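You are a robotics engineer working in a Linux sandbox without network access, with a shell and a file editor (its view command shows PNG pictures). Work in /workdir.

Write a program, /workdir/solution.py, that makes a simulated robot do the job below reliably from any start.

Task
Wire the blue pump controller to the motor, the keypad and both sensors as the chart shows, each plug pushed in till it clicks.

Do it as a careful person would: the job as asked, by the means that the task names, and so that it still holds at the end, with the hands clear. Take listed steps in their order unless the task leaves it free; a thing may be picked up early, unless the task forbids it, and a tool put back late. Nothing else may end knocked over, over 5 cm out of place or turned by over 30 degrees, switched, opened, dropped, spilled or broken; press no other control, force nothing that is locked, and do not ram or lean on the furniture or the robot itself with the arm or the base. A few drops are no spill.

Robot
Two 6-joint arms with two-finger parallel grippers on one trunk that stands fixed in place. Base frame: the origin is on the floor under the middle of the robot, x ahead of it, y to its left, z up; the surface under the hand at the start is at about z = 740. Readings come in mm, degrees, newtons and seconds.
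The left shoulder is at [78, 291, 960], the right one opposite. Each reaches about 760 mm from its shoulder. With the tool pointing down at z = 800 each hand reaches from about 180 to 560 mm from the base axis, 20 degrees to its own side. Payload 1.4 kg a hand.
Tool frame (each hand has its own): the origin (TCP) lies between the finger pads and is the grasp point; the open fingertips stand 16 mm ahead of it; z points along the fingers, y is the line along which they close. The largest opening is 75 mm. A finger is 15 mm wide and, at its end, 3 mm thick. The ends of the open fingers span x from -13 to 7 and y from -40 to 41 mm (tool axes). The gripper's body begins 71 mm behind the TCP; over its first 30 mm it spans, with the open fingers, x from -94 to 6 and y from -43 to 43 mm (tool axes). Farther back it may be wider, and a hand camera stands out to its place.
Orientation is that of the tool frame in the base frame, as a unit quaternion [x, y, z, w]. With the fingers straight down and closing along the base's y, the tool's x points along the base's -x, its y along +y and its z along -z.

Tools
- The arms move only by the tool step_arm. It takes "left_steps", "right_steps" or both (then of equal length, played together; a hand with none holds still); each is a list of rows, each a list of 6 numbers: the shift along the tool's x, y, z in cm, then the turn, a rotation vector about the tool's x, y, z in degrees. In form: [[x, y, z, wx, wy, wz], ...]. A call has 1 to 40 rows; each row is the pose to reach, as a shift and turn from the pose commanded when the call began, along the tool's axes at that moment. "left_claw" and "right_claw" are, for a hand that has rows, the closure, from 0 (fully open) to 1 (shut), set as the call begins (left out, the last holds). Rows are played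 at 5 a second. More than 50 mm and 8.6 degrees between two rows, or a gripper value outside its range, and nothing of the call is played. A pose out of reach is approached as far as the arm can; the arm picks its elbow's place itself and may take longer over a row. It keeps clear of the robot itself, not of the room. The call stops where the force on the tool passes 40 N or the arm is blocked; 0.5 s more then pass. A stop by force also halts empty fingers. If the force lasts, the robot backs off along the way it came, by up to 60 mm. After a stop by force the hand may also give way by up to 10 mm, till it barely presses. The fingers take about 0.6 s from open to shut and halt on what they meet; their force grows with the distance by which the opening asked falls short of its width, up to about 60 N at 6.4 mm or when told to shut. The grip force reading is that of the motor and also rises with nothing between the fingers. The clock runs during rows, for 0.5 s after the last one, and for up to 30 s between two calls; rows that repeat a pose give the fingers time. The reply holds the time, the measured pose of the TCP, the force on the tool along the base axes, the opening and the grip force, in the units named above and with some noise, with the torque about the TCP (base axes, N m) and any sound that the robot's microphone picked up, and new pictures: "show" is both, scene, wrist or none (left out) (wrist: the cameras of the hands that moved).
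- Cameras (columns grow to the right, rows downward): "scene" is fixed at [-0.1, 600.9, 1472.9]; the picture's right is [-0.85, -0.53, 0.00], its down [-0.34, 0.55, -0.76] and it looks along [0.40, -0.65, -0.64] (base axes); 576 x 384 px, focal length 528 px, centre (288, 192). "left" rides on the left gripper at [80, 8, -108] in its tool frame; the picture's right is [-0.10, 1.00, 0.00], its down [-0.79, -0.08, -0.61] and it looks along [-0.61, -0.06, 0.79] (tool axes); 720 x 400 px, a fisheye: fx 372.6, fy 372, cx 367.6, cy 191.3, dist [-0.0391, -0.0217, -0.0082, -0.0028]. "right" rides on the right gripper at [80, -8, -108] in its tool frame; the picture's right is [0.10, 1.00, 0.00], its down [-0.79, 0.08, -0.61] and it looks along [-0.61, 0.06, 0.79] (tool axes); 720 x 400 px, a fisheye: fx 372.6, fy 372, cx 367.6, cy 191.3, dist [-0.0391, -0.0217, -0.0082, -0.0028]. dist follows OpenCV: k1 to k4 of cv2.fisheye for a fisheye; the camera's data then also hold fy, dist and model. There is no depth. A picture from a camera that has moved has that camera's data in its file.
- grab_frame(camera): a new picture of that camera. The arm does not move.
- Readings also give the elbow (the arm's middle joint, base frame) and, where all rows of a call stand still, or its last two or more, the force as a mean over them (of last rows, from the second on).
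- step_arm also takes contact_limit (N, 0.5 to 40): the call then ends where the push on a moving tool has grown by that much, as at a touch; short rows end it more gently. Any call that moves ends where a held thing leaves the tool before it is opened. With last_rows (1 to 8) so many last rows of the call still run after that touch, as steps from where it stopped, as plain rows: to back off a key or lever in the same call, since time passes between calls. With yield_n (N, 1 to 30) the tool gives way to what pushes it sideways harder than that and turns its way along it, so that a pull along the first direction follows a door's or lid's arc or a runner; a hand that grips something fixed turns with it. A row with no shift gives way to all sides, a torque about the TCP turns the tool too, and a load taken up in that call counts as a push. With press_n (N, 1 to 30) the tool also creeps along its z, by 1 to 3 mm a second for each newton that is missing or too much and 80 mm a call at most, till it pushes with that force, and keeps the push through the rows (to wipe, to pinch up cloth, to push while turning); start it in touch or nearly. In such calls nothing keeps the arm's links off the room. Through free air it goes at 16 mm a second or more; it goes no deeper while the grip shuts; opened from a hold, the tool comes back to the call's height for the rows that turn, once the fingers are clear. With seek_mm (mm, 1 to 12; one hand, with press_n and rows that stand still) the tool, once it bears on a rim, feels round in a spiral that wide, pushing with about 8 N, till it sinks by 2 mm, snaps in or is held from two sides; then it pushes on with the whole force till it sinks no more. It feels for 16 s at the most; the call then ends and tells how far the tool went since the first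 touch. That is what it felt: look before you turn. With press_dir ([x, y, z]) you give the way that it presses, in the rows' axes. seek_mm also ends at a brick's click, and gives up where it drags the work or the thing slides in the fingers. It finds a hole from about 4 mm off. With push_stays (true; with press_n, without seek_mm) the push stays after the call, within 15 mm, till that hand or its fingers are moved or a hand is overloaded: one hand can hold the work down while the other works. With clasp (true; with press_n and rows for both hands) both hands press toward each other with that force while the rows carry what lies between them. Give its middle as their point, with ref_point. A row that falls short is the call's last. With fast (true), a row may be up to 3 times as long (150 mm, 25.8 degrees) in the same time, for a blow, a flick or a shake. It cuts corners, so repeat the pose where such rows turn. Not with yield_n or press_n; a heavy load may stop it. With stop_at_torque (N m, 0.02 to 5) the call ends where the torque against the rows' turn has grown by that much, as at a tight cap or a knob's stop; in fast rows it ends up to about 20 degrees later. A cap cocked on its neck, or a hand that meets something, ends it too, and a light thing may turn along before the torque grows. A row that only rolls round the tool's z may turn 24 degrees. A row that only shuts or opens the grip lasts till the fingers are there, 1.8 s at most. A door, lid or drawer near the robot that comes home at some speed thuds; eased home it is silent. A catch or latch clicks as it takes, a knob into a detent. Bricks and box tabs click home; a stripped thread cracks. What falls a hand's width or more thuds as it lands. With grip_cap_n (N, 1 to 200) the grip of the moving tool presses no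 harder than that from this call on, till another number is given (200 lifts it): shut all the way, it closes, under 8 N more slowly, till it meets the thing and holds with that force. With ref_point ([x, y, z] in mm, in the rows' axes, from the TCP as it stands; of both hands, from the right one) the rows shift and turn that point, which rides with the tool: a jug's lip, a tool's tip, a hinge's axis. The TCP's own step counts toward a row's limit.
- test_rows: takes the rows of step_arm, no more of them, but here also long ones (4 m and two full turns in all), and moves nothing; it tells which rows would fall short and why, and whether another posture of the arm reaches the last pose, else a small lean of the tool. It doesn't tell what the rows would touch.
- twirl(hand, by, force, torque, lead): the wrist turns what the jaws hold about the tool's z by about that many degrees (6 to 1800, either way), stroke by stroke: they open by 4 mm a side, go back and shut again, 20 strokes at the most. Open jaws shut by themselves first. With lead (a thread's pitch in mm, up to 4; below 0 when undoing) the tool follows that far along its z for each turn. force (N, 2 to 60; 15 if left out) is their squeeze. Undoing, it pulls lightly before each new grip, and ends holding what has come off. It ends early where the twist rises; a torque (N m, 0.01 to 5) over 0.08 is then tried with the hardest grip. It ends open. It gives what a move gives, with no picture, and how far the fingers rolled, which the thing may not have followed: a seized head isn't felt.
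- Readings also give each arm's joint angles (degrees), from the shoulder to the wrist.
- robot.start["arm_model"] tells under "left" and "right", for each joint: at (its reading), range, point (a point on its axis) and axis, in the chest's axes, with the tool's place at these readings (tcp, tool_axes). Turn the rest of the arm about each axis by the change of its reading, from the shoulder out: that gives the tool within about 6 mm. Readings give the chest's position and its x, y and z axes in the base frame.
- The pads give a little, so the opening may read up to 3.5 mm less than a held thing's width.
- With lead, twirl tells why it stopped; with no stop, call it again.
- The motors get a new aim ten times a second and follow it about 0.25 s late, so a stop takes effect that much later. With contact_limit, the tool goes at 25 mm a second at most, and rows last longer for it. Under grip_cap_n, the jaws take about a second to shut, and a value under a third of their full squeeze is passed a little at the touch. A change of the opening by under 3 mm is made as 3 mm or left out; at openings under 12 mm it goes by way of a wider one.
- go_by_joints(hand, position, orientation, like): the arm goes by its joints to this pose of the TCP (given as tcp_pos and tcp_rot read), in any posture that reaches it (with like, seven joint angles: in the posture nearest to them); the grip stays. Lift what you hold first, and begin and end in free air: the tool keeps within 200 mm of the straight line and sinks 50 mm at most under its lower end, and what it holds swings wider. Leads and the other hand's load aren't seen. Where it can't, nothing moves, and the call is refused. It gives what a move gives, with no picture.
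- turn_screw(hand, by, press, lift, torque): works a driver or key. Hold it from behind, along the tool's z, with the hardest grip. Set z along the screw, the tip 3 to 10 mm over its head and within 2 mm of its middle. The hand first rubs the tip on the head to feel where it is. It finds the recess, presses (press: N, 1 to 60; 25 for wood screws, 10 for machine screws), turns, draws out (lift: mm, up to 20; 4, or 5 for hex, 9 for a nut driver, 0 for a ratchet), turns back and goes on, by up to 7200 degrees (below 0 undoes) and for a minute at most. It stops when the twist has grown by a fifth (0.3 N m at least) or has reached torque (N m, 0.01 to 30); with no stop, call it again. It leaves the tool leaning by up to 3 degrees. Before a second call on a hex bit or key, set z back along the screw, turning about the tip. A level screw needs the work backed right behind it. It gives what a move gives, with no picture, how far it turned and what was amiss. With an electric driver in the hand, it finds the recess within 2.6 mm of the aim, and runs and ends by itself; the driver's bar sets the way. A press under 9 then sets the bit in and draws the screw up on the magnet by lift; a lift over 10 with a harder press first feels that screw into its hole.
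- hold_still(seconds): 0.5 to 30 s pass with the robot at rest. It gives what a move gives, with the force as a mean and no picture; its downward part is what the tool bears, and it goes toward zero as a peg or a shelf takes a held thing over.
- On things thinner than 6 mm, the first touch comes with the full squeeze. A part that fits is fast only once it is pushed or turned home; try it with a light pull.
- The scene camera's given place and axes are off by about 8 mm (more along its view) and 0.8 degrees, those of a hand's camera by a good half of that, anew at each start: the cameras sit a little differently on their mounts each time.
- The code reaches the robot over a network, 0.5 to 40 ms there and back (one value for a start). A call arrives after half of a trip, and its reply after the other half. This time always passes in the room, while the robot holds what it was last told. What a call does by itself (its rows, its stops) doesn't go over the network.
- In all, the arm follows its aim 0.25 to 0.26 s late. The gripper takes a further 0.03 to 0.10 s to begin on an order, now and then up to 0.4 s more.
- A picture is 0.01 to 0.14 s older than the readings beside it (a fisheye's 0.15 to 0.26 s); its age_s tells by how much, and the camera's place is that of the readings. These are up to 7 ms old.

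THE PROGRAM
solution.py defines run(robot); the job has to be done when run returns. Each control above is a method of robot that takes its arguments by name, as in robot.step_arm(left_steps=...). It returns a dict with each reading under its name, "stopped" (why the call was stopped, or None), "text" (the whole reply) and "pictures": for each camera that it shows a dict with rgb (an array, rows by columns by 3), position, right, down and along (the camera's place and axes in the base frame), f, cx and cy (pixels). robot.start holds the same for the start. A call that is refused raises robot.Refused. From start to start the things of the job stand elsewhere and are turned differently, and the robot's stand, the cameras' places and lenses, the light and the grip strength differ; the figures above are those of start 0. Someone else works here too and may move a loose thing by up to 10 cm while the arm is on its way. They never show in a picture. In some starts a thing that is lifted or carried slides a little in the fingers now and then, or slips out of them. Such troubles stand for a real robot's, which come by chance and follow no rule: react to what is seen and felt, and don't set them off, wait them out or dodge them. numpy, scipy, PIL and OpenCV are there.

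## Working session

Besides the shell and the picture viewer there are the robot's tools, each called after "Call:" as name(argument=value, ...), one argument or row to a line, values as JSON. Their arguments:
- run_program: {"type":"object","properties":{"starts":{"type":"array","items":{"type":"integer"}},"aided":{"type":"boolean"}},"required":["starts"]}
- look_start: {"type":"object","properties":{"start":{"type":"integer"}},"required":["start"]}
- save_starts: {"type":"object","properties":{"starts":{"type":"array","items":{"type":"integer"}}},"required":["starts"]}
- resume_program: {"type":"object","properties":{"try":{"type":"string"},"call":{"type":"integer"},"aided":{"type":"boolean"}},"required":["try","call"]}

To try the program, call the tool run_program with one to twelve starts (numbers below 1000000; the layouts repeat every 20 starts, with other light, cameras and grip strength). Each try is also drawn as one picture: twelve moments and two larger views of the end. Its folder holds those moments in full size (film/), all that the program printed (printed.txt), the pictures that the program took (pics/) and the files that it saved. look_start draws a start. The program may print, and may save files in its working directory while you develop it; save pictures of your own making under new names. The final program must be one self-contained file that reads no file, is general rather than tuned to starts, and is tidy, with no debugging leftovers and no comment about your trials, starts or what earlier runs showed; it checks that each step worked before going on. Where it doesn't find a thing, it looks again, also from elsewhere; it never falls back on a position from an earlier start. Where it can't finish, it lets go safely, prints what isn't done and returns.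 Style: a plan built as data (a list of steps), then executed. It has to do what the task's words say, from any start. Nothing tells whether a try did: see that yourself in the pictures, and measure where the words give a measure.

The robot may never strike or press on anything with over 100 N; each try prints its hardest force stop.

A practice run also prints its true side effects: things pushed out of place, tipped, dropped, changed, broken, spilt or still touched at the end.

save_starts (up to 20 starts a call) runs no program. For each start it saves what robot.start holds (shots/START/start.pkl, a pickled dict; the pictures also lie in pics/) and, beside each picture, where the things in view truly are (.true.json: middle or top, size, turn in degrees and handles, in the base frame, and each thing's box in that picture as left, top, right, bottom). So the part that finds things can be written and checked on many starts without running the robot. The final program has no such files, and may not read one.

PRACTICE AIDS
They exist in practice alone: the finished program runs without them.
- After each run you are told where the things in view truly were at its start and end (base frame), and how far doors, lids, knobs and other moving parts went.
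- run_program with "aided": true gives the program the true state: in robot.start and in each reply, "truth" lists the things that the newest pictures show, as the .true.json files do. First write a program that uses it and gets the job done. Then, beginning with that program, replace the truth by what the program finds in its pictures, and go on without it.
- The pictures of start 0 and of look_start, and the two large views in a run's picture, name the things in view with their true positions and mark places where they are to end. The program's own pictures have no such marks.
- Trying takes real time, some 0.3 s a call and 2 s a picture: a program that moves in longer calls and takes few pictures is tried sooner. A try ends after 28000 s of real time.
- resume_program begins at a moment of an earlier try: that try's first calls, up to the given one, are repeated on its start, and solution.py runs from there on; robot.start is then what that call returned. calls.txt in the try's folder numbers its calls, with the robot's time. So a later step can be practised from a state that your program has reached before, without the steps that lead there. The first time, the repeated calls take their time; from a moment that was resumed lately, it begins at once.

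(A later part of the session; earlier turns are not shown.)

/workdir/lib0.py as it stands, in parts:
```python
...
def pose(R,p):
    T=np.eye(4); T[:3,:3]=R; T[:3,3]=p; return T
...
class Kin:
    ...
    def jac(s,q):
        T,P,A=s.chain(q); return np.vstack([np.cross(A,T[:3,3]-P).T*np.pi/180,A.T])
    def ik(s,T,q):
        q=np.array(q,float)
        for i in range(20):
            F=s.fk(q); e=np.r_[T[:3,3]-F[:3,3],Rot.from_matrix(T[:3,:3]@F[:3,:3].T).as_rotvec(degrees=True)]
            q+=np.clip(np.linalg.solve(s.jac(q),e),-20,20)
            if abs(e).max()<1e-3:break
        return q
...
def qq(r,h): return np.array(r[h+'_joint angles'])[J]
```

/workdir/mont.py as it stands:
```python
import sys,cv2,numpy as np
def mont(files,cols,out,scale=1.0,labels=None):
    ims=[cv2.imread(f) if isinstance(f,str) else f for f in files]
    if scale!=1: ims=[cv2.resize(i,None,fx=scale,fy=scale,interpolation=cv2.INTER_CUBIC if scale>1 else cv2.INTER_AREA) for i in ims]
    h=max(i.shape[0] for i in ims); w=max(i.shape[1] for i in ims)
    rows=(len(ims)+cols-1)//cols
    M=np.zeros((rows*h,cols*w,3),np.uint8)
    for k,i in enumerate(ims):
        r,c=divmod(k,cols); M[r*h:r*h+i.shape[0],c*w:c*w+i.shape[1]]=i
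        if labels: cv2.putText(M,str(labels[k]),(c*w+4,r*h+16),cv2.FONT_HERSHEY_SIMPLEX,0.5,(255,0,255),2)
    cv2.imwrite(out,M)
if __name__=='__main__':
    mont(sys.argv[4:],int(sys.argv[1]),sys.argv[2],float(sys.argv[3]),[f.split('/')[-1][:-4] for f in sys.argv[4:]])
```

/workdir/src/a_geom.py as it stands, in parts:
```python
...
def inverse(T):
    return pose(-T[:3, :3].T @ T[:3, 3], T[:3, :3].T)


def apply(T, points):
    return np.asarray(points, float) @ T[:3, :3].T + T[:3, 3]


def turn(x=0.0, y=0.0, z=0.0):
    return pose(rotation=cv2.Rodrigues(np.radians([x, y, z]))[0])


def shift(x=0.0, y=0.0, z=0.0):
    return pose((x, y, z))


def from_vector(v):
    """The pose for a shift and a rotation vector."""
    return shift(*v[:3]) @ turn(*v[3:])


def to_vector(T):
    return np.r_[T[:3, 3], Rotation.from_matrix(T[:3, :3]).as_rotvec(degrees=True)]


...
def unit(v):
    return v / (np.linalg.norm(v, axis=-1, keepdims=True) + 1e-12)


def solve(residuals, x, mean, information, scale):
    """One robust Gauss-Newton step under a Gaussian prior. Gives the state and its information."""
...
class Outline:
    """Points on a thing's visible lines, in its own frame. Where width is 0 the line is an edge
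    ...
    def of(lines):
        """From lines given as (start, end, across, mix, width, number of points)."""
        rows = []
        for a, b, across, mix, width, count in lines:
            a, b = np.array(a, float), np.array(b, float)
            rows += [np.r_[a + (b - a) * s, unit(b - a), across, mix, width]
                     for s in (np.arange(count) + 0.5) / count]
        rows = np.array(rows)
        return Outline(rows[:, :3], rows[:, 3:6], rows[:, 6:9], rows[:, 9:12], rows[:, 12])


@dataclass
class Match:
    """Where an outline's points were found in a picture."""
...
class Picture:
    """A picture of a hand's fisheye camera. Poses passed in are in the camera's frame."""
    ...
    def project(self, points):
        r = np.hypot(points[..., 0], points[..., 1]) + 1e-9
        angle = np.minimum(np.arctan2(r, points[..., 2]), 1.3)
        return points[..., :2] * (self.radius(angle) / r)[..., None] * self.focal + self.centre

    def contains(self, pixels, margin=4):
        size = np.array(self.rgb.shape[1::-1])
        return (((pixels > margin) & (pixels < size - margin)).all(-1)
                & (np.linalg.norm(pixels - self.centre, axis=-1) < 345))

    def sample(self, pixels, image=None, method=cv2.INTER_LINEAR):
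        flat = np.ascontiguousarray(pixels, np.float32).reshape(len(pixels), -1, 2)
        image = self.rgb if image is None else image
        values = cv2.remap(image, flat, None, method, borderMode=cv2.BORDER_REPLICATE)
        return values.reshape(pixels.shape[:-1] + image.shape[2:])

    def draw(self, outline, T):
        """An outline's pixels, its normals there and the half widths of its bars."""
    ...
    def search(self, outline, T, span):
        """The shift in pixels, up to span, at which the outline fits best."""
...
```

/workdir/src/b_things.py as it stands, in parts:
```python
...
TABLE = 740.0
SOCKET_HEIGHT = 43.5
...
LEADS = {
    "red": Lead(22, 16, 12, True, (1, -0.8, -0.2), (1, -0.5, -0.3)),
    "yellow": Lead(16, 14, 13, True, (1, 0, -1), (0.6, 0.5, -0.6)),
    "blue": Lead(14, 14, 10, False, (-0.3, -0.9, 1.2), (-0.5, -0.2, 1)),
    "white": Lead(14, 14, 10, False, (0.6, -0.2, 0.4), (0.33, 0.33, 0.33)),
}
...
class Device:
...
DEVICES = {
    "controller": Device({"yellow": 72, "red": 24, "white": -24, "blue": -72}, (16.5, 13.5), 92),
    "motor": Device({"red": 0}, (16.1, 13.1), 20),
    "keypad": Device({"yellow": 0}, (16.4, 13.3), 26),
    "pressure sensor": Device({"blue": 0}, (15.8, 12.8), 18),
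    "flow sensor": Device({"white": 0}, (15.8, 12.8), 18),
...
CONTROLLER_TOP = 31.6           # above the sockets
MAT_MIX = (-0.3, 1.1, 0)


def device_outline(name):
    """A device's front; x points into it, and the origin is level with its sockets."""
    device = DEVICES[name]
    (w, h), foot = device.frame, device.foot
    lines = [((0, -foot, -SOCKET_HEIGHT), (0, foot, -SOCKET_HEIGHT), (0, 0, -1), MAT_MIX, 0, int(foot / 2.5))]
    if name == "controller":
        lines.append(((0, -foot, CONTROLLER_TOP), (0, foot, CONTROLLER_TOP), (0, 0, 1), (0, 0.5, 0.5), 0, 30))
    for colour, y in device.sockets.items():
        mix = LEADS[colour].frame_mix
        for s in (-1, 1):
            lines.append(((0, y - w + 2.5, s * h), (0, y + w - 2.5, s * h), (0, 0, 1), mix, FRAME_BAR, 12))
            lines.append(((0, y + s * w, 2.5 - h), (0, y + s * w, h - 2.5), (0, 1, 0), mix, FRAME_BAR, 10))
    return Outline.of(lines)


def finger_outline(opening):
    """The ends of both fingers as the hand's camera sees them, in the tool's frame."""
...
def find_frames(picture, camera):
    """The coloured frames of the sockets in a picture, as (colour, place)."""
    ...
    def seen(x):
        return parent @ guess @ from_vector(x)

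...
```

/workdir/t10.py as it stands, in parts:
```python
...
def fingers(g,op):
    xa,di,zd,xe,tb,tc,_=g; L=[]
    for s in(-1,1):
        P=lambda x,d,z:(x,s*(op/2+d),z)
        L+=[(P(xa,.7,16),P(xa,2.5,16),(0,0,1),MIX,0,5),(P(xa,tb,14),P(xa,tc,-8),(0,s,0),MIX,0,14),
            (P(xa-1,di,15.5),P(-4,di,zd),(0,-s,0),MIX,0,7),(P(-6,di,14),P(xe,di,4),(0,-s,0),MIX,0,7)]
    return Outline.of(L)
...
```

View /workdir/tmp/a.png

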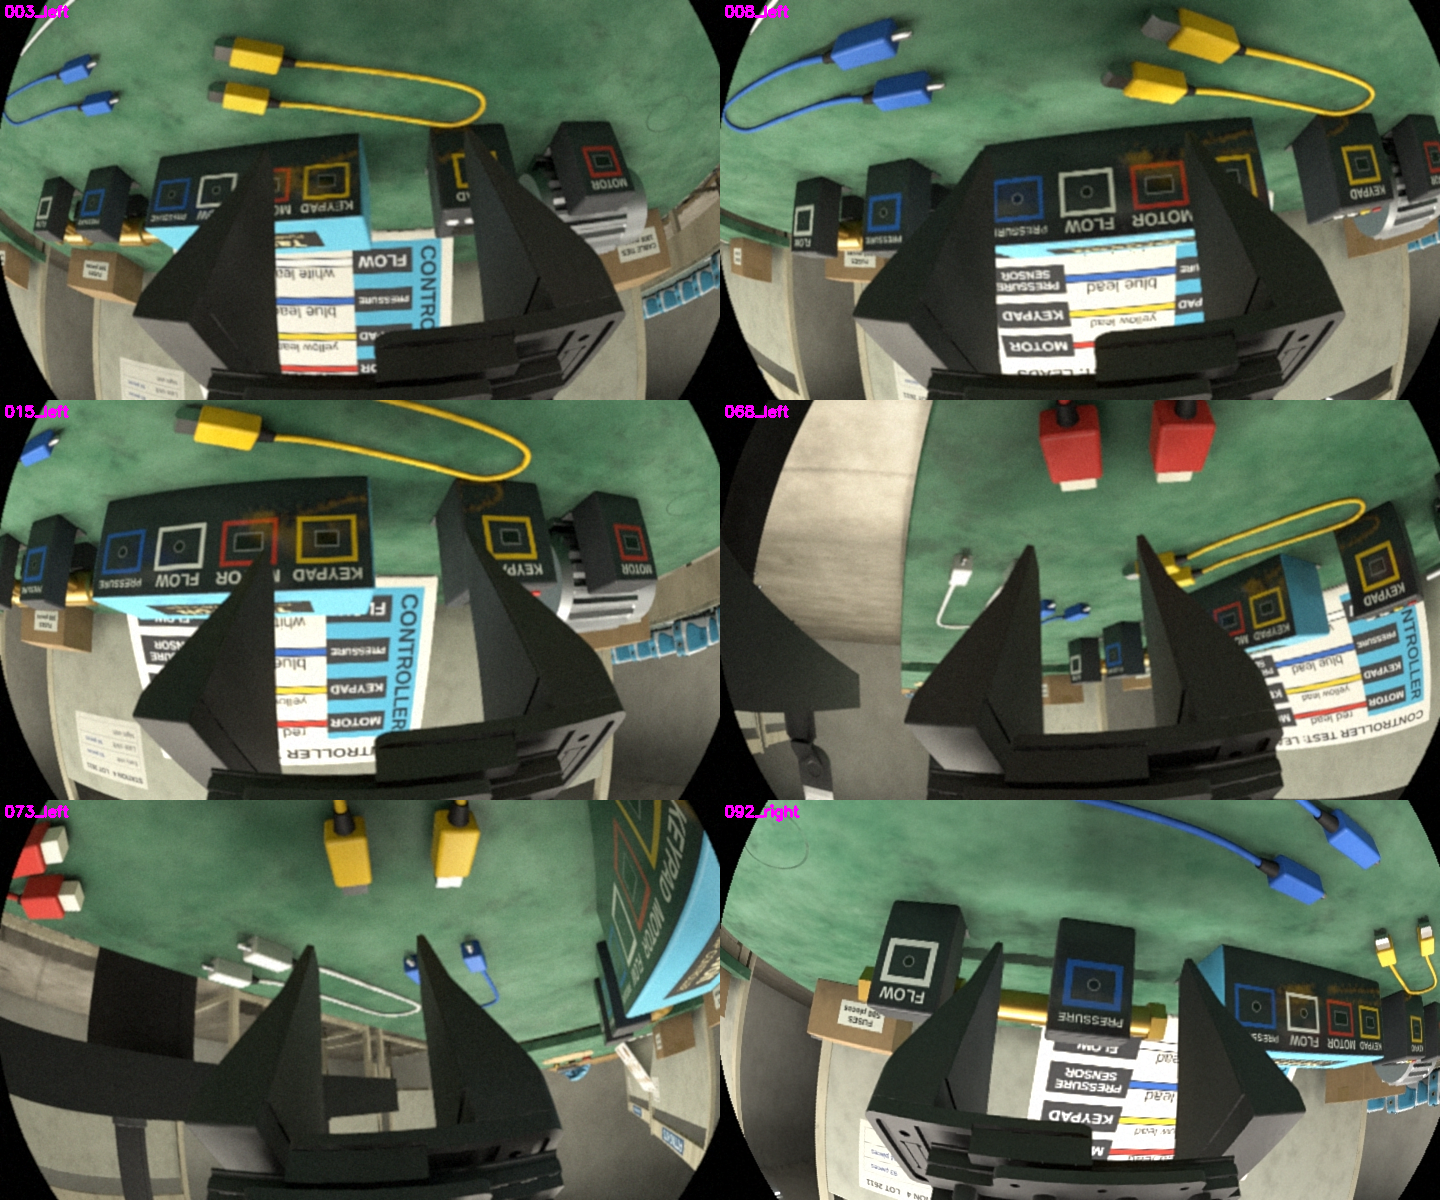

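```bash
cd /workdir && cat > t12.py <<'E'
from lib0 import *
import json
print(sorted({round(t['centre'][2],1) for i in range(40) for t in json.load(open(f'shots/{i}/pics/000_scene.true.json'))['things'] if t['name']=='red plug'}))
for st in (0,1,4,13):
    L=pickle.load(open(f'runs/004_start{st}/log.pkl','rb'))
    for h in ('left','right'):
        K=Kin(L[0],h); A=[];B=[]
        for r in L[1:]:
            if r['cmd'][0]!=h or 'out of reach' in r['text'] : continue
            q=qq(r,h); qc=K.ik(pose(r['cmd'][2],r['cmd'][1]),q)
            if abs(qc-q).max()>2: continue
            Jm=K.jac(q); Jm[:3]*=180/np.pi/1000
            F=r.get(h+'_mean force',r[h+'_force'])
            A.append(np.radians(qc-q));B.append(Jm.T@np.r_[F,r[h+'_moment']])
        A=np.array(A);B=np.array(B)
        out=[]
        for j in range(6):
            c=np.polyfit(A[:,j],B[:,j],1); out.append((round(c[0],1),round(c[1],2),round(np.std(B[:,j]-np.polyval(c,A[:,j])),2)))
        print(st,h,len(A),*[tuple(map(float,o)) for o in out])
print(L[5]['left_joint angles'],L[5]['left_tcp_pos'],L[5]['left_tcp_rot'],L[5]['left_force'],L[5]['left_moment']); print(L[5]['text'])
E
python3 t12.py
```

```text
[748.0, 749.0]
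0 left 65 (-13.2, 0.02, 0.14) (-6.5, 0.09, 0.23) (-34.4, -0.04, 0.26) (10.4, 0.02, 0.18) (-0.7, -0.0, 0.06) (-2.0, -0.0, 0.02)
0 right 4 (11.5, -0.06, 0.02) (15.5, 0.14, 0.09) (-54.1, 0.14, 0.21) (83.6, 0.03, 0.15) (-6.7, 0.03, 0.0) (-6.8, -0.01, 0.02)
1 left 65 (-1.0, 0.01, 0.17) (-2.5, 0.03, 0.21) (-35.2, 0.01, 0.25) (15.6, 0.04, 0.19) (0.1, -0.0, 0.07) (-2.4, -0.01, 0.03)
1 right 66 (-21.1, 0.02, 0.16) (3.0, 0.05, 0.2) (-30.5, -0.01, 0.23) (15.9, 0.01, 0.18) (4.1, -0.0, 0.06) (-3.8, -0.01, 0.04)
4 left 65 (-7.2, 0.04, 0.19) (-0.9, 0.06, 0.24) (-25.3, 0.09, 0.28) (11.9, 0.05, 0.22) (1.8, -0.02, 0.08) (-2.7, -0.01, 0.04)
4 right 66 (-17.8, -0.03, 0.17) (-0.6, 0.07, 0.19) (-30.0, 0.09, 0.23) (16.6, 0.05, 0.17) (3.2, -0.0, 0.07) (-1.7, 0.0, 0.03)
13 left 2 (8.4, 0.16, 0.0) (7.3, 0.21, 0.0) (-34.2, 0.19, 0.0) (52.1, 0.01, 0.0) (13.4, -0.1, 0.0) (25.5, 0.06, 0.0)
13 right 66 (-16.5, 0.0, 0.15) (-1.1, 0.05, 0.18) (-29.7, 0.01, 0.26) (12.0, 0.0, 0.17) (1.1, -0.01, 0.07) (-2.0, -0.0, 0.03)
[48.9, 71.0, 0.0, 31.8, 54.0, 111.3, 42.4] [470.3, -120.7, 817.6] [0.017, 0.963, -0.015, 0.268] [1.7, -1.0, -0.3] [0.0, 0.04, 0.02]
t: 7.9
left_tcp_pos: [470.3, -120.7, 817.6]
left_tcp_rot: [0.017, 0.963, -0.015, 0.268]
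left_force: [1.7, -1.0, -0.3]
left_mean force: [-1.02, 1.63, 0.07]
left_moment: [0.0, 0.04, 0.02]
left_opening: 74.9
left_finger_force: 0.1
left_joint angles: [48.9, 71.0, 0.0, 31.8, 54.0, 111.3, 42.4]
left_elbow: [237.0, 97.0, 1045.8]
right_tcp_pos: [302.1, -349.7, 951.3]
right_tcp_rot: [0.003, 0.997, -0.004, 0.082]
right_force: [1.0, 0.3, -0.3]
right_mean force: [0.55, -0.4, 0.45]
right_moment: [-0.02, 0.0, -0.02]
right_opening: 74.9
right_finger_force: 0.1
right_joint angles: [-10.7, -4.3, 0.0, 114.3, 60.6, 88.7, -10.2]
right_elbow: [60.0, -299.9, 1223.0]
left joints allow a turn about the tool's z of: [10.0, -70.0]
chest position: [-0.1, 0.1, 959.9]
chest axes: [[1.0, 0.0, 0.0], [0.0, 1.0, 0.0], [0.0, 0.0, 1.0]]
```

```bash
cd /workdir && cat > src/c_arm.py <<'E'


# ---------------------------------------------------------------- the arms

JOINTS = [0, 1, 3, 4, 5, 6]                                 # the readings that are real joints
FRICTION = np.array([0.18, 0.72, 0.55, 0.38, 0.36, 0.27])   # how far each joint trails its command
PLAY = 0.13                                                 # of the first joint, to either side
MIN_ELBOW = 22.0
FULL_OPENING = 75.0


class Trouble(Exception):
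    """A step didn't work."""


def hand_pose(x, y, z, yaw, lean):
    """A tool that points down, leans forward and faces the way yaw."""
    return shift(x, y, z) @ turn(z=yaw) @ turn(y=180 - lean)


def between(start, end, step, angle):
    """Poses along a straight move that begins and ends gently."""
    way = to_vector(inverse(start) @ end)
    count = int(np.pi / 2 * max(np.linalg.norm(way[:3]) / step, np.linalg.norm(way[3:]) / angle)) + 1
    return [start @ from_vector(way * (1 - np.cos(np.pi * (i + 1) / count)) / 2) for i in range(count)]


class Arm:
    """One arm. Poses passed in and out are true ones: the readings corrected by `error`."""

    def __init__(self, robot, side):
        self.robot, self.side, self.sign = robot, side, 1 if side == "left" else -1
        model, chest = robot.start["arm_model"][side], np.round(robot.start["chest position"])
        self.model_joints = np.array(model["at"])[JOINTS]
        self.limits = np.array(model["range"])[JOINTS]
        self.points = np.array(model["point"])[JOINTS] + chest
        self.axes = unit(np.array(model["axis"])[JOINTS])
        self.model_tool = pose(model["tcp"] + chest, Rotation.from_matrix(np.array(model["tool_axes"]).T).as_matrix())
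        self.error = np.zeros(6)        # true joint angles less read ones
        self.play = 0.0
        self.joints = self.model_joints
        self.read(robot.start)
        self.command = self.joints
        self.mount = inverse(self.forward(self.joints)) @ Picture(robot.start["pictures"][side]).read_pose

    def chain(self, joints):
        T, points, axes = np.eye(4), [], []
        for point, axis, angle in zip(self.points, self.axes, joints - self.model_joints):
            points.append(apply(T, point))
            axes.append(T[:3, :3] @ axis)
            link = turn(*(axis * angle))
            link[:3, 3] = point - link[:3, :3] @ point
            T = T @ link
        return T @ self.model_tool, np.array(points), np.array(axes)

    def forward(self, joints):
        return self.chain(joints)[0]

    def jacobian(self, joints):
        """The tool's shift and turn, in the base's axes, for a degree of each joint."""
        T, points, axes = self.chain(joints)
        return np.vstack([np.radians(np.cross(axes, T[:3, 3] - points)).T, axes.T])

    def joints_for(self, T, near):
        """The joint angles that put the tool at T, or None where it is out of reach."""
        joints = np.array(near, float)
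        for _ in range(30):
            now = self.forward(joints)
            miss = np.r_[T[:3, 3] - now[:3, 3], to_vector(T @ inverse(now))[3:]]
            if abs(miss).max() < 1e-3:
                read = joints - self.error
                free = ((read > self.limits[:, 0] + 3) & (read < self.limits[:, 1] - 3)).all()
                return joints if free and read[2] > MIN_ELBOW else None
            change = np.linalg.solve(self.jacobian(joints), miss)
            joints += change * min(1, 15 / abs(change).max())
        return None

    def reaches(self, *poses):
        return all(self.joints_for(T, self.model_joints) is not None for T in poses)

    @property
    def true_joints(self):
        return self.joints + self.error + (self.play, 0, 0, 0, 0, 0)

    @property
    def tool(self):
        return self.forward(self.true_joints)

    @property
    def camera(self):
        return self.tool @ self.mount

    def read(self, reply):
        """Takes in a reply. The tool's place is read finer than the joints, so it refines them."""
        joints = np.array(reply[f"{self.side}_joint angles"])[JOINTS]
        J, miss = self.jacobian(joints)[:3], reply[f"{self.side}_tcp_pos"] - self.forward(joints)[:3, 3]
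        joints += J.T @ np.linalg.solve(J @ J.T + 8 * np.eye(3), miss)
        self.play = float(np.clip(self.play - (joints[0] - self.joints[0]), -PLAY, PLAY))
        self.joints, self.reply = joints, reply
        self.opening = reply[f"{self.side}_opening"]
        self.force = np.array(reply.get(f"{self.side}_mean force", reply[f"{self.side}_force"]))

    def send(self, commands, opening=None, **options):
        """Plays joint commands as rows. Gives whether all of them were played."""
        if opening is not None:
            options[f"{self.side}_claw"] = float(np.clip(1 - opening / FULL_OPENING, 0, 1))
        origin = inverse(self.forward(self.command))
        rows = [(to_vector(origin @ self.forward(joints)) / (10, 10, 10, 1, 1, 1)).tolist() for joints in commands]
        self.read(self.robot.step_arm(**{f"{self.side}_steps": rows}, **options))
        played = not self.reply["stopped"] and "out of reach" not in self.reply["text"]
        self.command = commands[-1] if played else self.joints
        return played

    def commands_along(self, poses):
        """Joint commands that lead through the poses, each ahead by what friction holds back."""
        commands, joints, lag, play = [], self.true_joints, self.command - self.joints, self.play
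        for T in poses:
            previous, joints = joints, self.joints_for(T, joints)
            if joints is None:
                raise Trouble(f"the {self.side} arm doesn't reach {T[:3, 3].round()}")
            change = joints - previous
            lag = np.clip(lag + 8 * change, np.minimum(lag, -FRICTION), np.maximum(lag, FRICTION))
            play = float(np.clip(play - 8 * change[0], -PLAY, PLAY))
            commands.append(joints - self.error - (play, 0, 0, 0, 0, 0) + lag)
        return commands

    def move(self, *waypoints, opening=None, step=30, look=False):
        """Goes through the waypoints in straight lines. With look it gives a picture from the last."""
        poses = [self.tool]
        for T in waypoints:
            poses += between(poses[-1], T, step, step / 6)
        commands = self.commands_along(poses[1:])
        commands += commands[-1:] * (2 if look else 1)
        for first in range(0, len(commands), 40):
            show = "wrist" if look and first + 40 >= len(commands) else "none"
            if not self.send(commands[first:first + 40], opening, show=show):
                raise Trouble(f"the {self.side} arm was stopped: {self.reply['stopped']}")
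        return Picture(self.reply["pictures"][self.side]) if look else None

    def miss(self, T):
        return to_vector(inverse(T) @ self.tool)

    def settle(self, T, tolerance):
        """Corrects the tool's place until the readings put it at T."""
        for _ in range(5):
            miss = self.miss(T)
            if np.linalg.norm(miss[:3]) < tolerance and np.linalg.norm(miss[3:]) < tolerance:
                return
            self.move(T, step=6)

    def hold(self, rows, opening=None, **options):
        self.send([self.command] * rows, opening, **options)

    def look(self):
        self.hold(2, show="wrist")
        return Picture(self.reply["pictures"][self.side])
E
cat > src/d_survey.py <<'E'


# ---------------------------------------------------------------- where things truly are

JOINT_SPREAD = 2.0              # of the joints' errors that stay
SLACK_SPREAD = 0.12             # of those that change as the arm moves
MOUNT_SPREAD = (3, 3, 5.5, 0.3, 0.3, 0.3)


def hidden(picture, arm, pixels, held=None):
    """Which pixels the hand, or the plug in it, may cover."""
    shapes = [[(x, s * (arm.opening / 2 + y), z) for x, y, z in FINGER_HULL] for s in (-1, 1)]
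    if held is not None:
        shapes.append(held)
    mask = np.zeros(picture.rgb.shape[:2], np.uint8)
    for shape in shapes:
        rim = picture.project(apply(inverse(arm.mount), shape)).astype(np.int32)
        cv2.fillConvexPoly(mask, cv2.convexHull(rim), 1)
    mask[int(picture.project(apply(inverse(arm.mount), PALM))[1]):] = 1
    return picture.sample(pixels, mask, cv2.INTER_NEAREST) > 0


class Survey:
    """A Kalman filter over the devices' places, the arms' joint errors and the cameras' mounts."""

    def __init__(self, arms):
        self.parts, spreads = {}, []
        for key, spread in ([(name, (300, 300, 0.5)) for name in DEVICES]
                            + [((arm.side, part), spread) for arm in arms for part, spread in
                               (("joints", [JOINT_SPREAD] * 6), ("slack", [SLACK_SPREAD] * 6), ("mount", MOUNT_SPREAD))]):
            self.parts[key] = slice(len(spreads), len(spreads) + len(spread))
            spreads += spread
        self.state = np.zeros(len(spreads))
        self.covariance = np.diag(np.square(spreads, dtype=float))
        yaws = [self.parts[name].start + 2 for name in DEVICES]
        self.covariance[np.ix_(yaws, yaws)] += 4.0 ** 2
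        self.arms = arms
        self.given_mounts = {arm.side: arm.mount for arm in arms}
        self.last_joints = {arm.side: arm.joints for arm in arms}
        self.found, self.occupied = set(), set()

    def device(self, name, state=None):
        x, y, yaw = (self.state if state is None else state)[self.parts[name]]
        return shift(x, y, TABLE + SOCKET_HEIGHT) @ turn(z=yaw)

    def socket(self, name, colour):
        """A socket's mouth; x points into it."""
        return self.device(name) @ shift(y=DEVICES[name].sockets[colour])

    def mount(self, arm, state):
        return self.given_mounts[arm.side] @ from_vector(state[self.parts[arm.side, "mount"]])

    def joint_error(self, arm, state):
        return state[self.parts[arm.side, "joints"]] + state[self.parts[arm.side, "slack"]]

    def view(self, arm, state):
        """The base as the arm's camera sees it."""
        joints = arm.true_joints - arm.error + self.joint_error(arm, state)
        return inverse(arm.forward(joints) @ self.mount(arm, state))

    def adopt(self, state, information=None):
        self.state = state
        if information is not None:
            self.covariance = np.linalg.inv(information)
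        for arm in self.arms:
            arm.error, arm.mount = self.joint_error(arm, state), self.mount(arm, state)

    def age(self, arm):
        """Forgets the slack by as much as the arm has moved since its last picture."""
        kept = np.ones(len(self.state))
        kept[self.parts[arm.side, "slack"]] = 0.95 * np.exp(-abs(arm.joints - self.last_joints[arm.side]).max() / 15)
        self.covariance = self.covariance * np.outer(kept, kept) + np.diag((1 - kept ** 2) * SLACK_SPREAD ** 2)
        self.last_joints[arm.side] = arm.joints
        self.adopt(self.state * kept)

    def fit_mount(self, arm, picture):
        """Finds the camera's place on the hand from its view of the fingers. Gives whether it did."""
        outline, part = finger_outline(arm.opening), self.parts[arm.side, "mount"]
        prior, fits = np.diag(1 / np.square(MOUNT_SPREAD)), []

        def tool(v):
            return inverse(self.given_mounts[arm.side] @ from_vector(v))

        for depth in (-10, -5, 0, 5, 10):
            v = np.array([0, 0, depth, 0, 0, 0.0])
            offset = picture.search(outline, tool(v), 30)
            for scales, reach in (((100, 3), 4), ((3, 3), 4), ((3, 3), 3), ((3, 3), 3)):
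                match, offset = picture.match(outline, tool(v), reach, offset), (0, 0)
                for scale in scales if len(match.points) > 10 else ():
                    v, information = solve(lambda u: match.errors(picture, tool(u)) / 0.6, v, 0 * v, prior, scale)
            if match.share > 0.6:
                fits.append((match.share, v, information))
        if fits:
            _, self.state[part], information = max(fits, key=lambda fit: fit[0])
            self.covariance[part, part] = np.linalg.inv(information)
            self.adopt(self.state)
        return bool(fits)

    def discover(self, arm, picture):
        """Picks out devices by their sockets: the controller has four in a row, each other one has one."""
        frames = find_frames(picture, arm.camera)
        eye, sockets = arm.camera[:3, 3], DEVICES["controller"].sockets

        def row(seed_colour, seed):
            level = [(colour, place, eye + (place - eye) * (seed[0] - eye[0]) / (place[0] - eye[0]))
                     for colour, place in frames]
            return [("controller", colour, place) for colour, place, at in level
                    if np.linalg.norm(at - seed - (0, sockets[colour] - sockets[seed_colour], 0)) < 14]

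        sightings = max((row(*frame) for frame in frames), key=len, default=[])
        if len(sightings) < 3:
            return
        middle = np.mean([place[1] - sockets[colour] for _, colour, place in sightings])
        for name, device in DEVICES.items():
            sightings += [(name, colour, place) for colour, place in frames if name != "controller"
                          and colour in device.sockets and abs(place[1] - middle) > 125][:1]
        pixels = picture.project(apply(inverse(arm.camera), [place for _, _, place in sightings]))
        for name, colour, place in sightings:
            if name not in self.found:
                self.state[self.parts[name]][:2] = place[0], place[1] - DEVICES[name].sockets[colour]
                self.found.add(name)

        def errors(state):
            places = [apply(self.device(name, state), (0, DEVICES[name].sockets[colour], 0)) for name, colour, _ in sightings]
            return (picture.project(apply(self.view(arm, state), places)) - pixels).ravel() / 2

        state, prior = self.state, np.linalg.inv(self.covariance)
        for scale in (100, 100, 10, 3):
            state, information = solve(errors, state, self.state, prior, scale)
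        self.adopt(state, information)

    def refine(self, arm, picture, held=None):
        """Fits the fronts of the known devices to a picture. Gives, for each, the share that was seen."""
        self.age(arm)
        outlines, offsets = {}, {}
        for name in sorted(self.found):
            outline = device_outline(name, [colour for owner, colour in self.occupied if owner == name])
            T = self.view(arm, self.state) @ self.device(name)
            pixels = picture.draw(outline, T)[0]
            visible = picture.contains(pixels) & ~hidden(picture, arm, pixels, held)
            if visible.sum() > 15 and unit(inverse(T)[:3, 3])[0] < -0.45:
                outlines[name] = outline.part(visible)
                offsets[name] = picture.search(outlines[name], T, 9)
        state, prior, matches = self.state, np.linalg.inv(self.covariance), {}

        def errors(state):
            view = self.view(arm, state)
            return np.concatenate([match.errors(picture, view @ self.device(name, state)) for name, match in matches.items()])

        for reach, scales in ((4, (5, 2)), (3, (1.5,)), (2, (1,))):
            view = self.view(arm, state)
            matches = {name: picture.match(outline, view @ self.device(name, state), reach, offsets.pop(name, (0, 0)))
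                       for name, outline in outlines.items()}
            if sum(len(match.points) for match in matches.values()) < 15:
                return {}
            for scale in scales:
                state, information = solve(errors, state, self.state, prior, scale)
        self.adopt(state, information)
        return {name: match.share for name, match in matches.items()}
E
python3 - <<'E'
import re
s=open('/workdir/src/a_geom.py').read()
s=s.replace('''        return Outline(rows[:, :3], rows[:, 3:6], rows[:, 6:9], rows[:, 9:12], rows[:, 12])
''','''        return Outline(rows[:, :3], rows[:, 3:6], rows[:, 6:9], rows[:, 9:12], rows[:, 12])

    def part(self, chosen):
        return Outline(*(column[chosen] for column in vars(self).values()))
''')
open('/workdir/src/a_geom.py','w').write(s)
s=open('/workdir/src/b_things.py').read()
s=s.replace('''def device_outline(name):
    """A device's front; x points into it, and the origin is level with its sockets."""''','''def device_outline(name, occupied=()):
    """A device's front; x points into it, and the origin is level with its sockets."""''')
s=s.replace('''        mix = LEADS[colour].frame_mix
        for s in (-1, 1):''','''        mix = LEADS[colour].frame_mix
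        for s in () if colour in occupied else (-1, 1):''')
s=s.replace('''MAT_MIX = (-0.3, 1.1, 0)
''','''MAT_MIX = (-0.3, 1.1, 0)
FINGER_HULL = ((7, -1.5, 18), (7, 5, 18), (-6, -1.5, 18), (7, 28, -38), (-30, 36, -45), (-45, -1.5, -25), (7, -1.5, -50))
PALM = (6, 0, -45)
''')
open('/workdir/src/b_things.py','w').write(s)
E
cat > dev.py <<'E'
import pickle,json,time,sys,glob
exec(''.join(open('/workdir/src/'+f).read() for f in ('a_geom.py','b_things.py','c_arm.py','d_survey.py')))
np.set_printoptions(precision=2,suppress=True,linewidth=190)
from mont import mont
class Fake:
    def __init__(s,start): s.start=start
def bgr(p): return np.ascontiguousarray(p.rgb[...,::-1].astype(np.uint8))
def dots(im,px,col=(255,0,255),k=1,o=(0,0)):
    for a in (np.asarray(px).reshape(-1,2)-o+.5)*k-.5: cv2.circle(im,tuple(np.round(a).astype(int)),1 if k>1.5 else 0,col,-1)
def crop(p,box,k): return cv2.resize(bgr(p)[box[1]:box[3],box[0]:box[2]],None,fx=k,fy=k,interpolation=cv2.INTER_CUBIC)
E
cat > t13.py <<'E'
exec(open('dev.py').read())
ims=[]
for st in (0,1,4,13):
    L=pickle.load(open(f'runs/004_start{st}/log.pkl','rb'))
    arms={h:Arm(Fake(L[0]),h) for h in('left','right')}; S=Survey(list(arms.values()))
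    for h,a in arms.items(): print(h,S.fit_mount(a,Picture(L[0]['pictures'][h])),S.state[S.parts[h,'mount']])
    n={'left':0,'right':0}
    for i,r in enumerate(L[1:],1):
        h=r['cmd'][0]; a=arms[h]; a.read(r)
        if not r['pictures']: continue
        p=Picture(r['pictures'][h]); t=time.time(); n[h]+=1
        if n[h]<=2: S.discover(a,p)
        S.age(a); T0=a.tool; sh=S.refine(a,p)
        if st==int(sys.argv[1]): print(i,h,to_vector(a.tool@inverse(T0))[3:],a.tool[:3,3]-T0[:3,3],{k[:4]:round(v,2) for k,v in sh.items()},round(time.time()-t,1))
        if st==1 and i in(3,6,59,70):
            im=bgr(p); yy,xx=np.mgrid[:400,:720]; m=hidden(p,a,np.stack([xx,yy],-1)); im[m]=im[m]//2+60
            for name in S.found: dots(im,p.draw(device_outline(name),inverse(a.camera)@S.device(name))[0])
            ims.append(im)
    print(st,{k[:4]:S.state[S.parts[k]] for k in DEVICES}); print([S.state[S.parts[h,'joints']] for h in arms],np.sqrt(np.diag(S.covariance))[15:21])
mont(ims,2,'tmp/a.png')
E
python3 t13.py 1
```

```text
left True [ 1.65 -5.79  1.03  0.4  -0.09 -0.18]
right True [-1.42 -0.64 -3.5   0.01  0.13  0.15]
0 {'cont': array([540.7 ,  43.03,  -0.86]), 'moto': array([545.29, 352.49,  -0.87]), 'keyp': array([543.52, 232.79,  -1.  ]), 'pres': array([ 0.  ,  0.  , -0.89]), 'flow': array([ 536.09, -266.33,   -0.84])}
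[array([ 1.1 , -0.61,  0.51, -1.43,  1.39,  2.97]), array([-0.56,  0.06,  0.51,  0.63,  1.36,  2.24])] [0.11 0.16 0.23 0.16 0.11 0.16]
left True [ 0.38  1.87  6.7  -0.15 -0.08  0.31]
right True [-3.32 -0.27 -6.2  -0.16  0.22 -0.07]
2 left [0. 0. 0.] [0. 0. 0.] {} 1.0
3 left [-0.05 -0.02 -0.07] [ 0.01 -0.46  0.01] {'cont': 1.0, 'moto': 1.0} 1.2
4 left [-0.01  0.03 -0.34] [ 1.65 -1.98 -0.57] {'cont': 1.0, 'moto': 0.62} 0.1
5 left [-0.02  0.06  0.29] [-0.86  1.21 -0.59] {'cont': 1.0} 0.1
6 left [ 0.07  0.02 -0.08] [-0.   -0.87 -0.56] {'cont': 1.0} 0.1
7 left [ 0.02 -0.01  0.12] [-0.19  0.83 -0.17] {'cont': 1.0, 'moto': 0.41} 0.1
8 left [ 0.03  0.05 -0.12] [-0.11  0.05 -0.79] {'cont': 1.0} 0.1
9 left [-0.11 -0.05  0.04] [ 0.44 -0.44  0.23] {'cont': 1.0, 'moto': 0.64} 0.1
10 left [ 0.07 -0.16  0.04] [0.31 0.88 0.42] {'cont': 1.0, 'moto': 1.0} 0.1
11 left [-0.12  0.12  0.38] [-0.01  0.7   0.2 ] {'cont': 0.88, 'moto': 1.0} 0.1
12 left [-0.18 -0.18  0.6 ] [1.62 4.21 1.47] {'cont': 1.0, 'moto': 1.0} 0.1
13 left [-0.01  0.05  0.14] [-0.07 -0.34 -0.31] {'cont': 0.94, 'moto': 1.0} 0.1
21 left [0.03 0.01 0.15] [ 0.48  1.14 -0.04] {'cont': 1.0, 'moto': 0.75} 0.1
28 left [ 0.05  0.04 -0.08] [-0.36 -0.35 -0.4 ] {'cont': 1.0, 'moto': 0.62} 0.1
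35 left [ 0.05  0.02 -0.04] [-0.2  -0.11 -0.19] {'cont': 1.0, 'moto': 0.79} 0.1
42 left [-0.04  0.    0.24] [0.81 1.45 0.1 ] {'cont': 1.0, 'moto': 0.67} 0.1
49 left [ 0.03 -0.02 -0.11] [-0.26 -0.6   0.07] {'cont': 1.0, 'moto': 0.74} 0.1
56 left [ 0.06 -0.01 -0.05] [-0.08 -0.07 -0.13] {'cont': 1.0, 'moto': 0.81} 0.1
58 left [-0.03 -0.17  0.11] [1.39 0.24 0.64] {'cont': 1.0} 0.1
60 left [-0.04 -0.01 -0.06] [-0.04 -0.31  0.11] {'cont': 0.74} 0.1
62 left [ 0.  0. -0.] [-0. -0. -0.] {} 0.0
64 left [ 0.  0. -0.] [-0. -0. -0.] {} 0.0
67 right [-0.06  0.84  0.24] [ 1.17 -8.02 -0.53] {'cont': 0.94, 'flow': 1.0, 'pres': 1.0} 1.2
68 right [-0.13  0.05  0.09] [ 0.09 -0.6  -0.35] {'cont': 1.0, 'flow': 1.0, 'pres': 1.0} 1.2
69 right [-0.41  0.24 -0.08] [-0.92 -2.42 -0.95] {'cont': 1.0, 'flow': 1.0, 'moto': 0.62, 'pres': 1.0} 0.1
70 right [-0.19  0.05  0.06] [ 0.42 -0.74 -0.84] {'cont': 1.0, 'flow': 1.0, 'moto': 0.62, 'pres': 1.0} 0.1
71 right [-0.15  0.03  0.16] [ 0.42 -0.22 -0.64] {'cont': 1.0, 'flow': 1.0, 'pres': 1.0} 0.1
72 right [-0.13  0.12 -0.01] [ 0.44 -0.52 -0.95] {'cont': 1.0, 'flow': 1.0, 'moto': 0.45} 0.1
73 right [-0.24  0.09  0.05] [-0.21 -0.59 -0.85] {'cont': 1.0, 'flow': 0.8, 'moto': 0.64, 'pres': 1.0} 0.1
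74 right [ 0.03 -0.   -0.09] [ 0.06 -0.24 -0.11] {'cont': 1.0, 'flow': 1.0, 'pres': 1.0} 0.1
75 right [ 0.25  0.02 -0.27] [-0.56 -0.06  0.63] {'cont': 0.83, 'pres': 1.0} 0.1
76 right [0.1  0.02 0.05] [-0.52  0.46  0.06] {'cont': 0.91, 'flow': 1.0, 'pres': 1.0} 0.1
77 right [-0.05 -0.06  0.06] [-0.07 -0.21  0.38] {'cont': 0.95, 'flow': 1.0, 'pres': 1.0} 0.1
78 right [-0.01 -0.04  0.03] [0.13 0.21 0.21] {'cont': 1.0, 'flow': 1.0, 'pres': 1.0} 0.1
86 right [-0.11  0.   -0.05] [ 0.06 -0.46 -0.26] {'cont': 1.0, 'flow': 1.0, 'moto': 0.62, 'pres': 1.0} 0.1
93 right [-0.11  0.03  0.03] [-0.07 -0.32 -0.4 ] {'cont': 1.0, 'flow': 1.0, 'moto': 0.62, 'pres': 1.0} 0.1
100 right [-0.07  0.04  0.04] [-0.13 -0.07 -0.59] {'cont': 1.0, 'flow': 1.0, 'moto': 0.62, 'pres': 1.0} 0.1
107 right [ 0.05  0.   -0.02] [ 0.02  0.27 -0.22] {'cont': 1.0, 'flow': 1.0, 'moto': 0.62, 'pres': 1.0} 0.1
114 right [-0.02 -0.07  0.02] [0.09 0.08 0.44] {'cont': 1.0, 'flow': 1.0, 'moto': 0.62, 'pres': 1.0} 0.1
121 right [-0.11  0.06  0.02] [ 0.07 -0.42 -0.67] {'cont': 1.0, 'flow': 1.0, 'moto': 0.62, 'pres': 1.0} 0.1
123 right [-0.13  0.06 -0.26] [-0.7  -1.43  0.51] {'cont': 0.88} 0.1
125 right [-0.02  0.03 -0.03] [-0.04 -0.21 -0.15] {'pres': 0.9} 0.1
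127 right [-0.09  0.02 -0.11] [ 0.16 -0.71 -0.36] {'cont': 1.0} 0.1
129 right [-0.13  0.   -0.1 ] [ 0.12 -0.89 -0.48] {'cont': 1.0} 0.1
1 {'cont': array([539.17,  39.6 ,  -1.09]), 'moto': array([544.99, 349.21,  -1.09]), 'keyp': array([ 0.  ,  0.  , -1.02]), 'pres': array([ 535.57, -149.95,   -0.93]), 'flow': array([ 533.43, -269.4 ,   -0.97])}
[array([ 1.11,  0.23, -0.51, -0.37, -0.02,  0.12]), array([-1.23, -0.03,  0.56,  0.91, -0.2 , -2.79])] [0.18 0.21 0.33 0.22 0.15 0.19]
left True [-1.3   4.07  7.56 -0.05 -0.   -0.1 ]
right True [-2.73  3.73  1.22  0.1   0.1  -0.05]
4 {'cont': array([477.79, -48.09,   0.31]), 'moto': array([476.04, 261.37,   0.29]), 'keyp': array([476.71, 141.7 ,   0.13]), 'pres': array([ 478.73, -237.72,    0.44]), 'flow': array([ 479.45, -357.31,    0.35])}
[array([ 0.23,  0.4 ,  0.12,  2.97,  0.8 , -1.44]), array([0.81, 0.08, 0.41, 1.8 , 1.09, 0.43])] [0.12 0.17 0.29 0.18 0.08 0.16]
left True [ 1.19  1.12 -1.75  0.11  0.06 -0.05]
right True [-0.04 -0.5  -4.82  0.02 -0.01  0.44]
13 {'cont': array([ 480.33, -102.04,   -0.24]), 'moto': array([481.53, 207.54,  -0.27]), 'keyp': array([481.05,  87.92,  -0.36]), 'pres': array([ 479.46, -291.74,   -0.2 ]), 'flow': array([ 479.05, -411.39,   -0.11])}
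[array([ 0.12,  1.29, -1.32,  3.13, -0.14, -1.89]), array([-0.25, -0.61,  1.14,  1.25, -0.08, -0.16])] [0.1  0.11 0.19 0.16 0.1  0.18]
```

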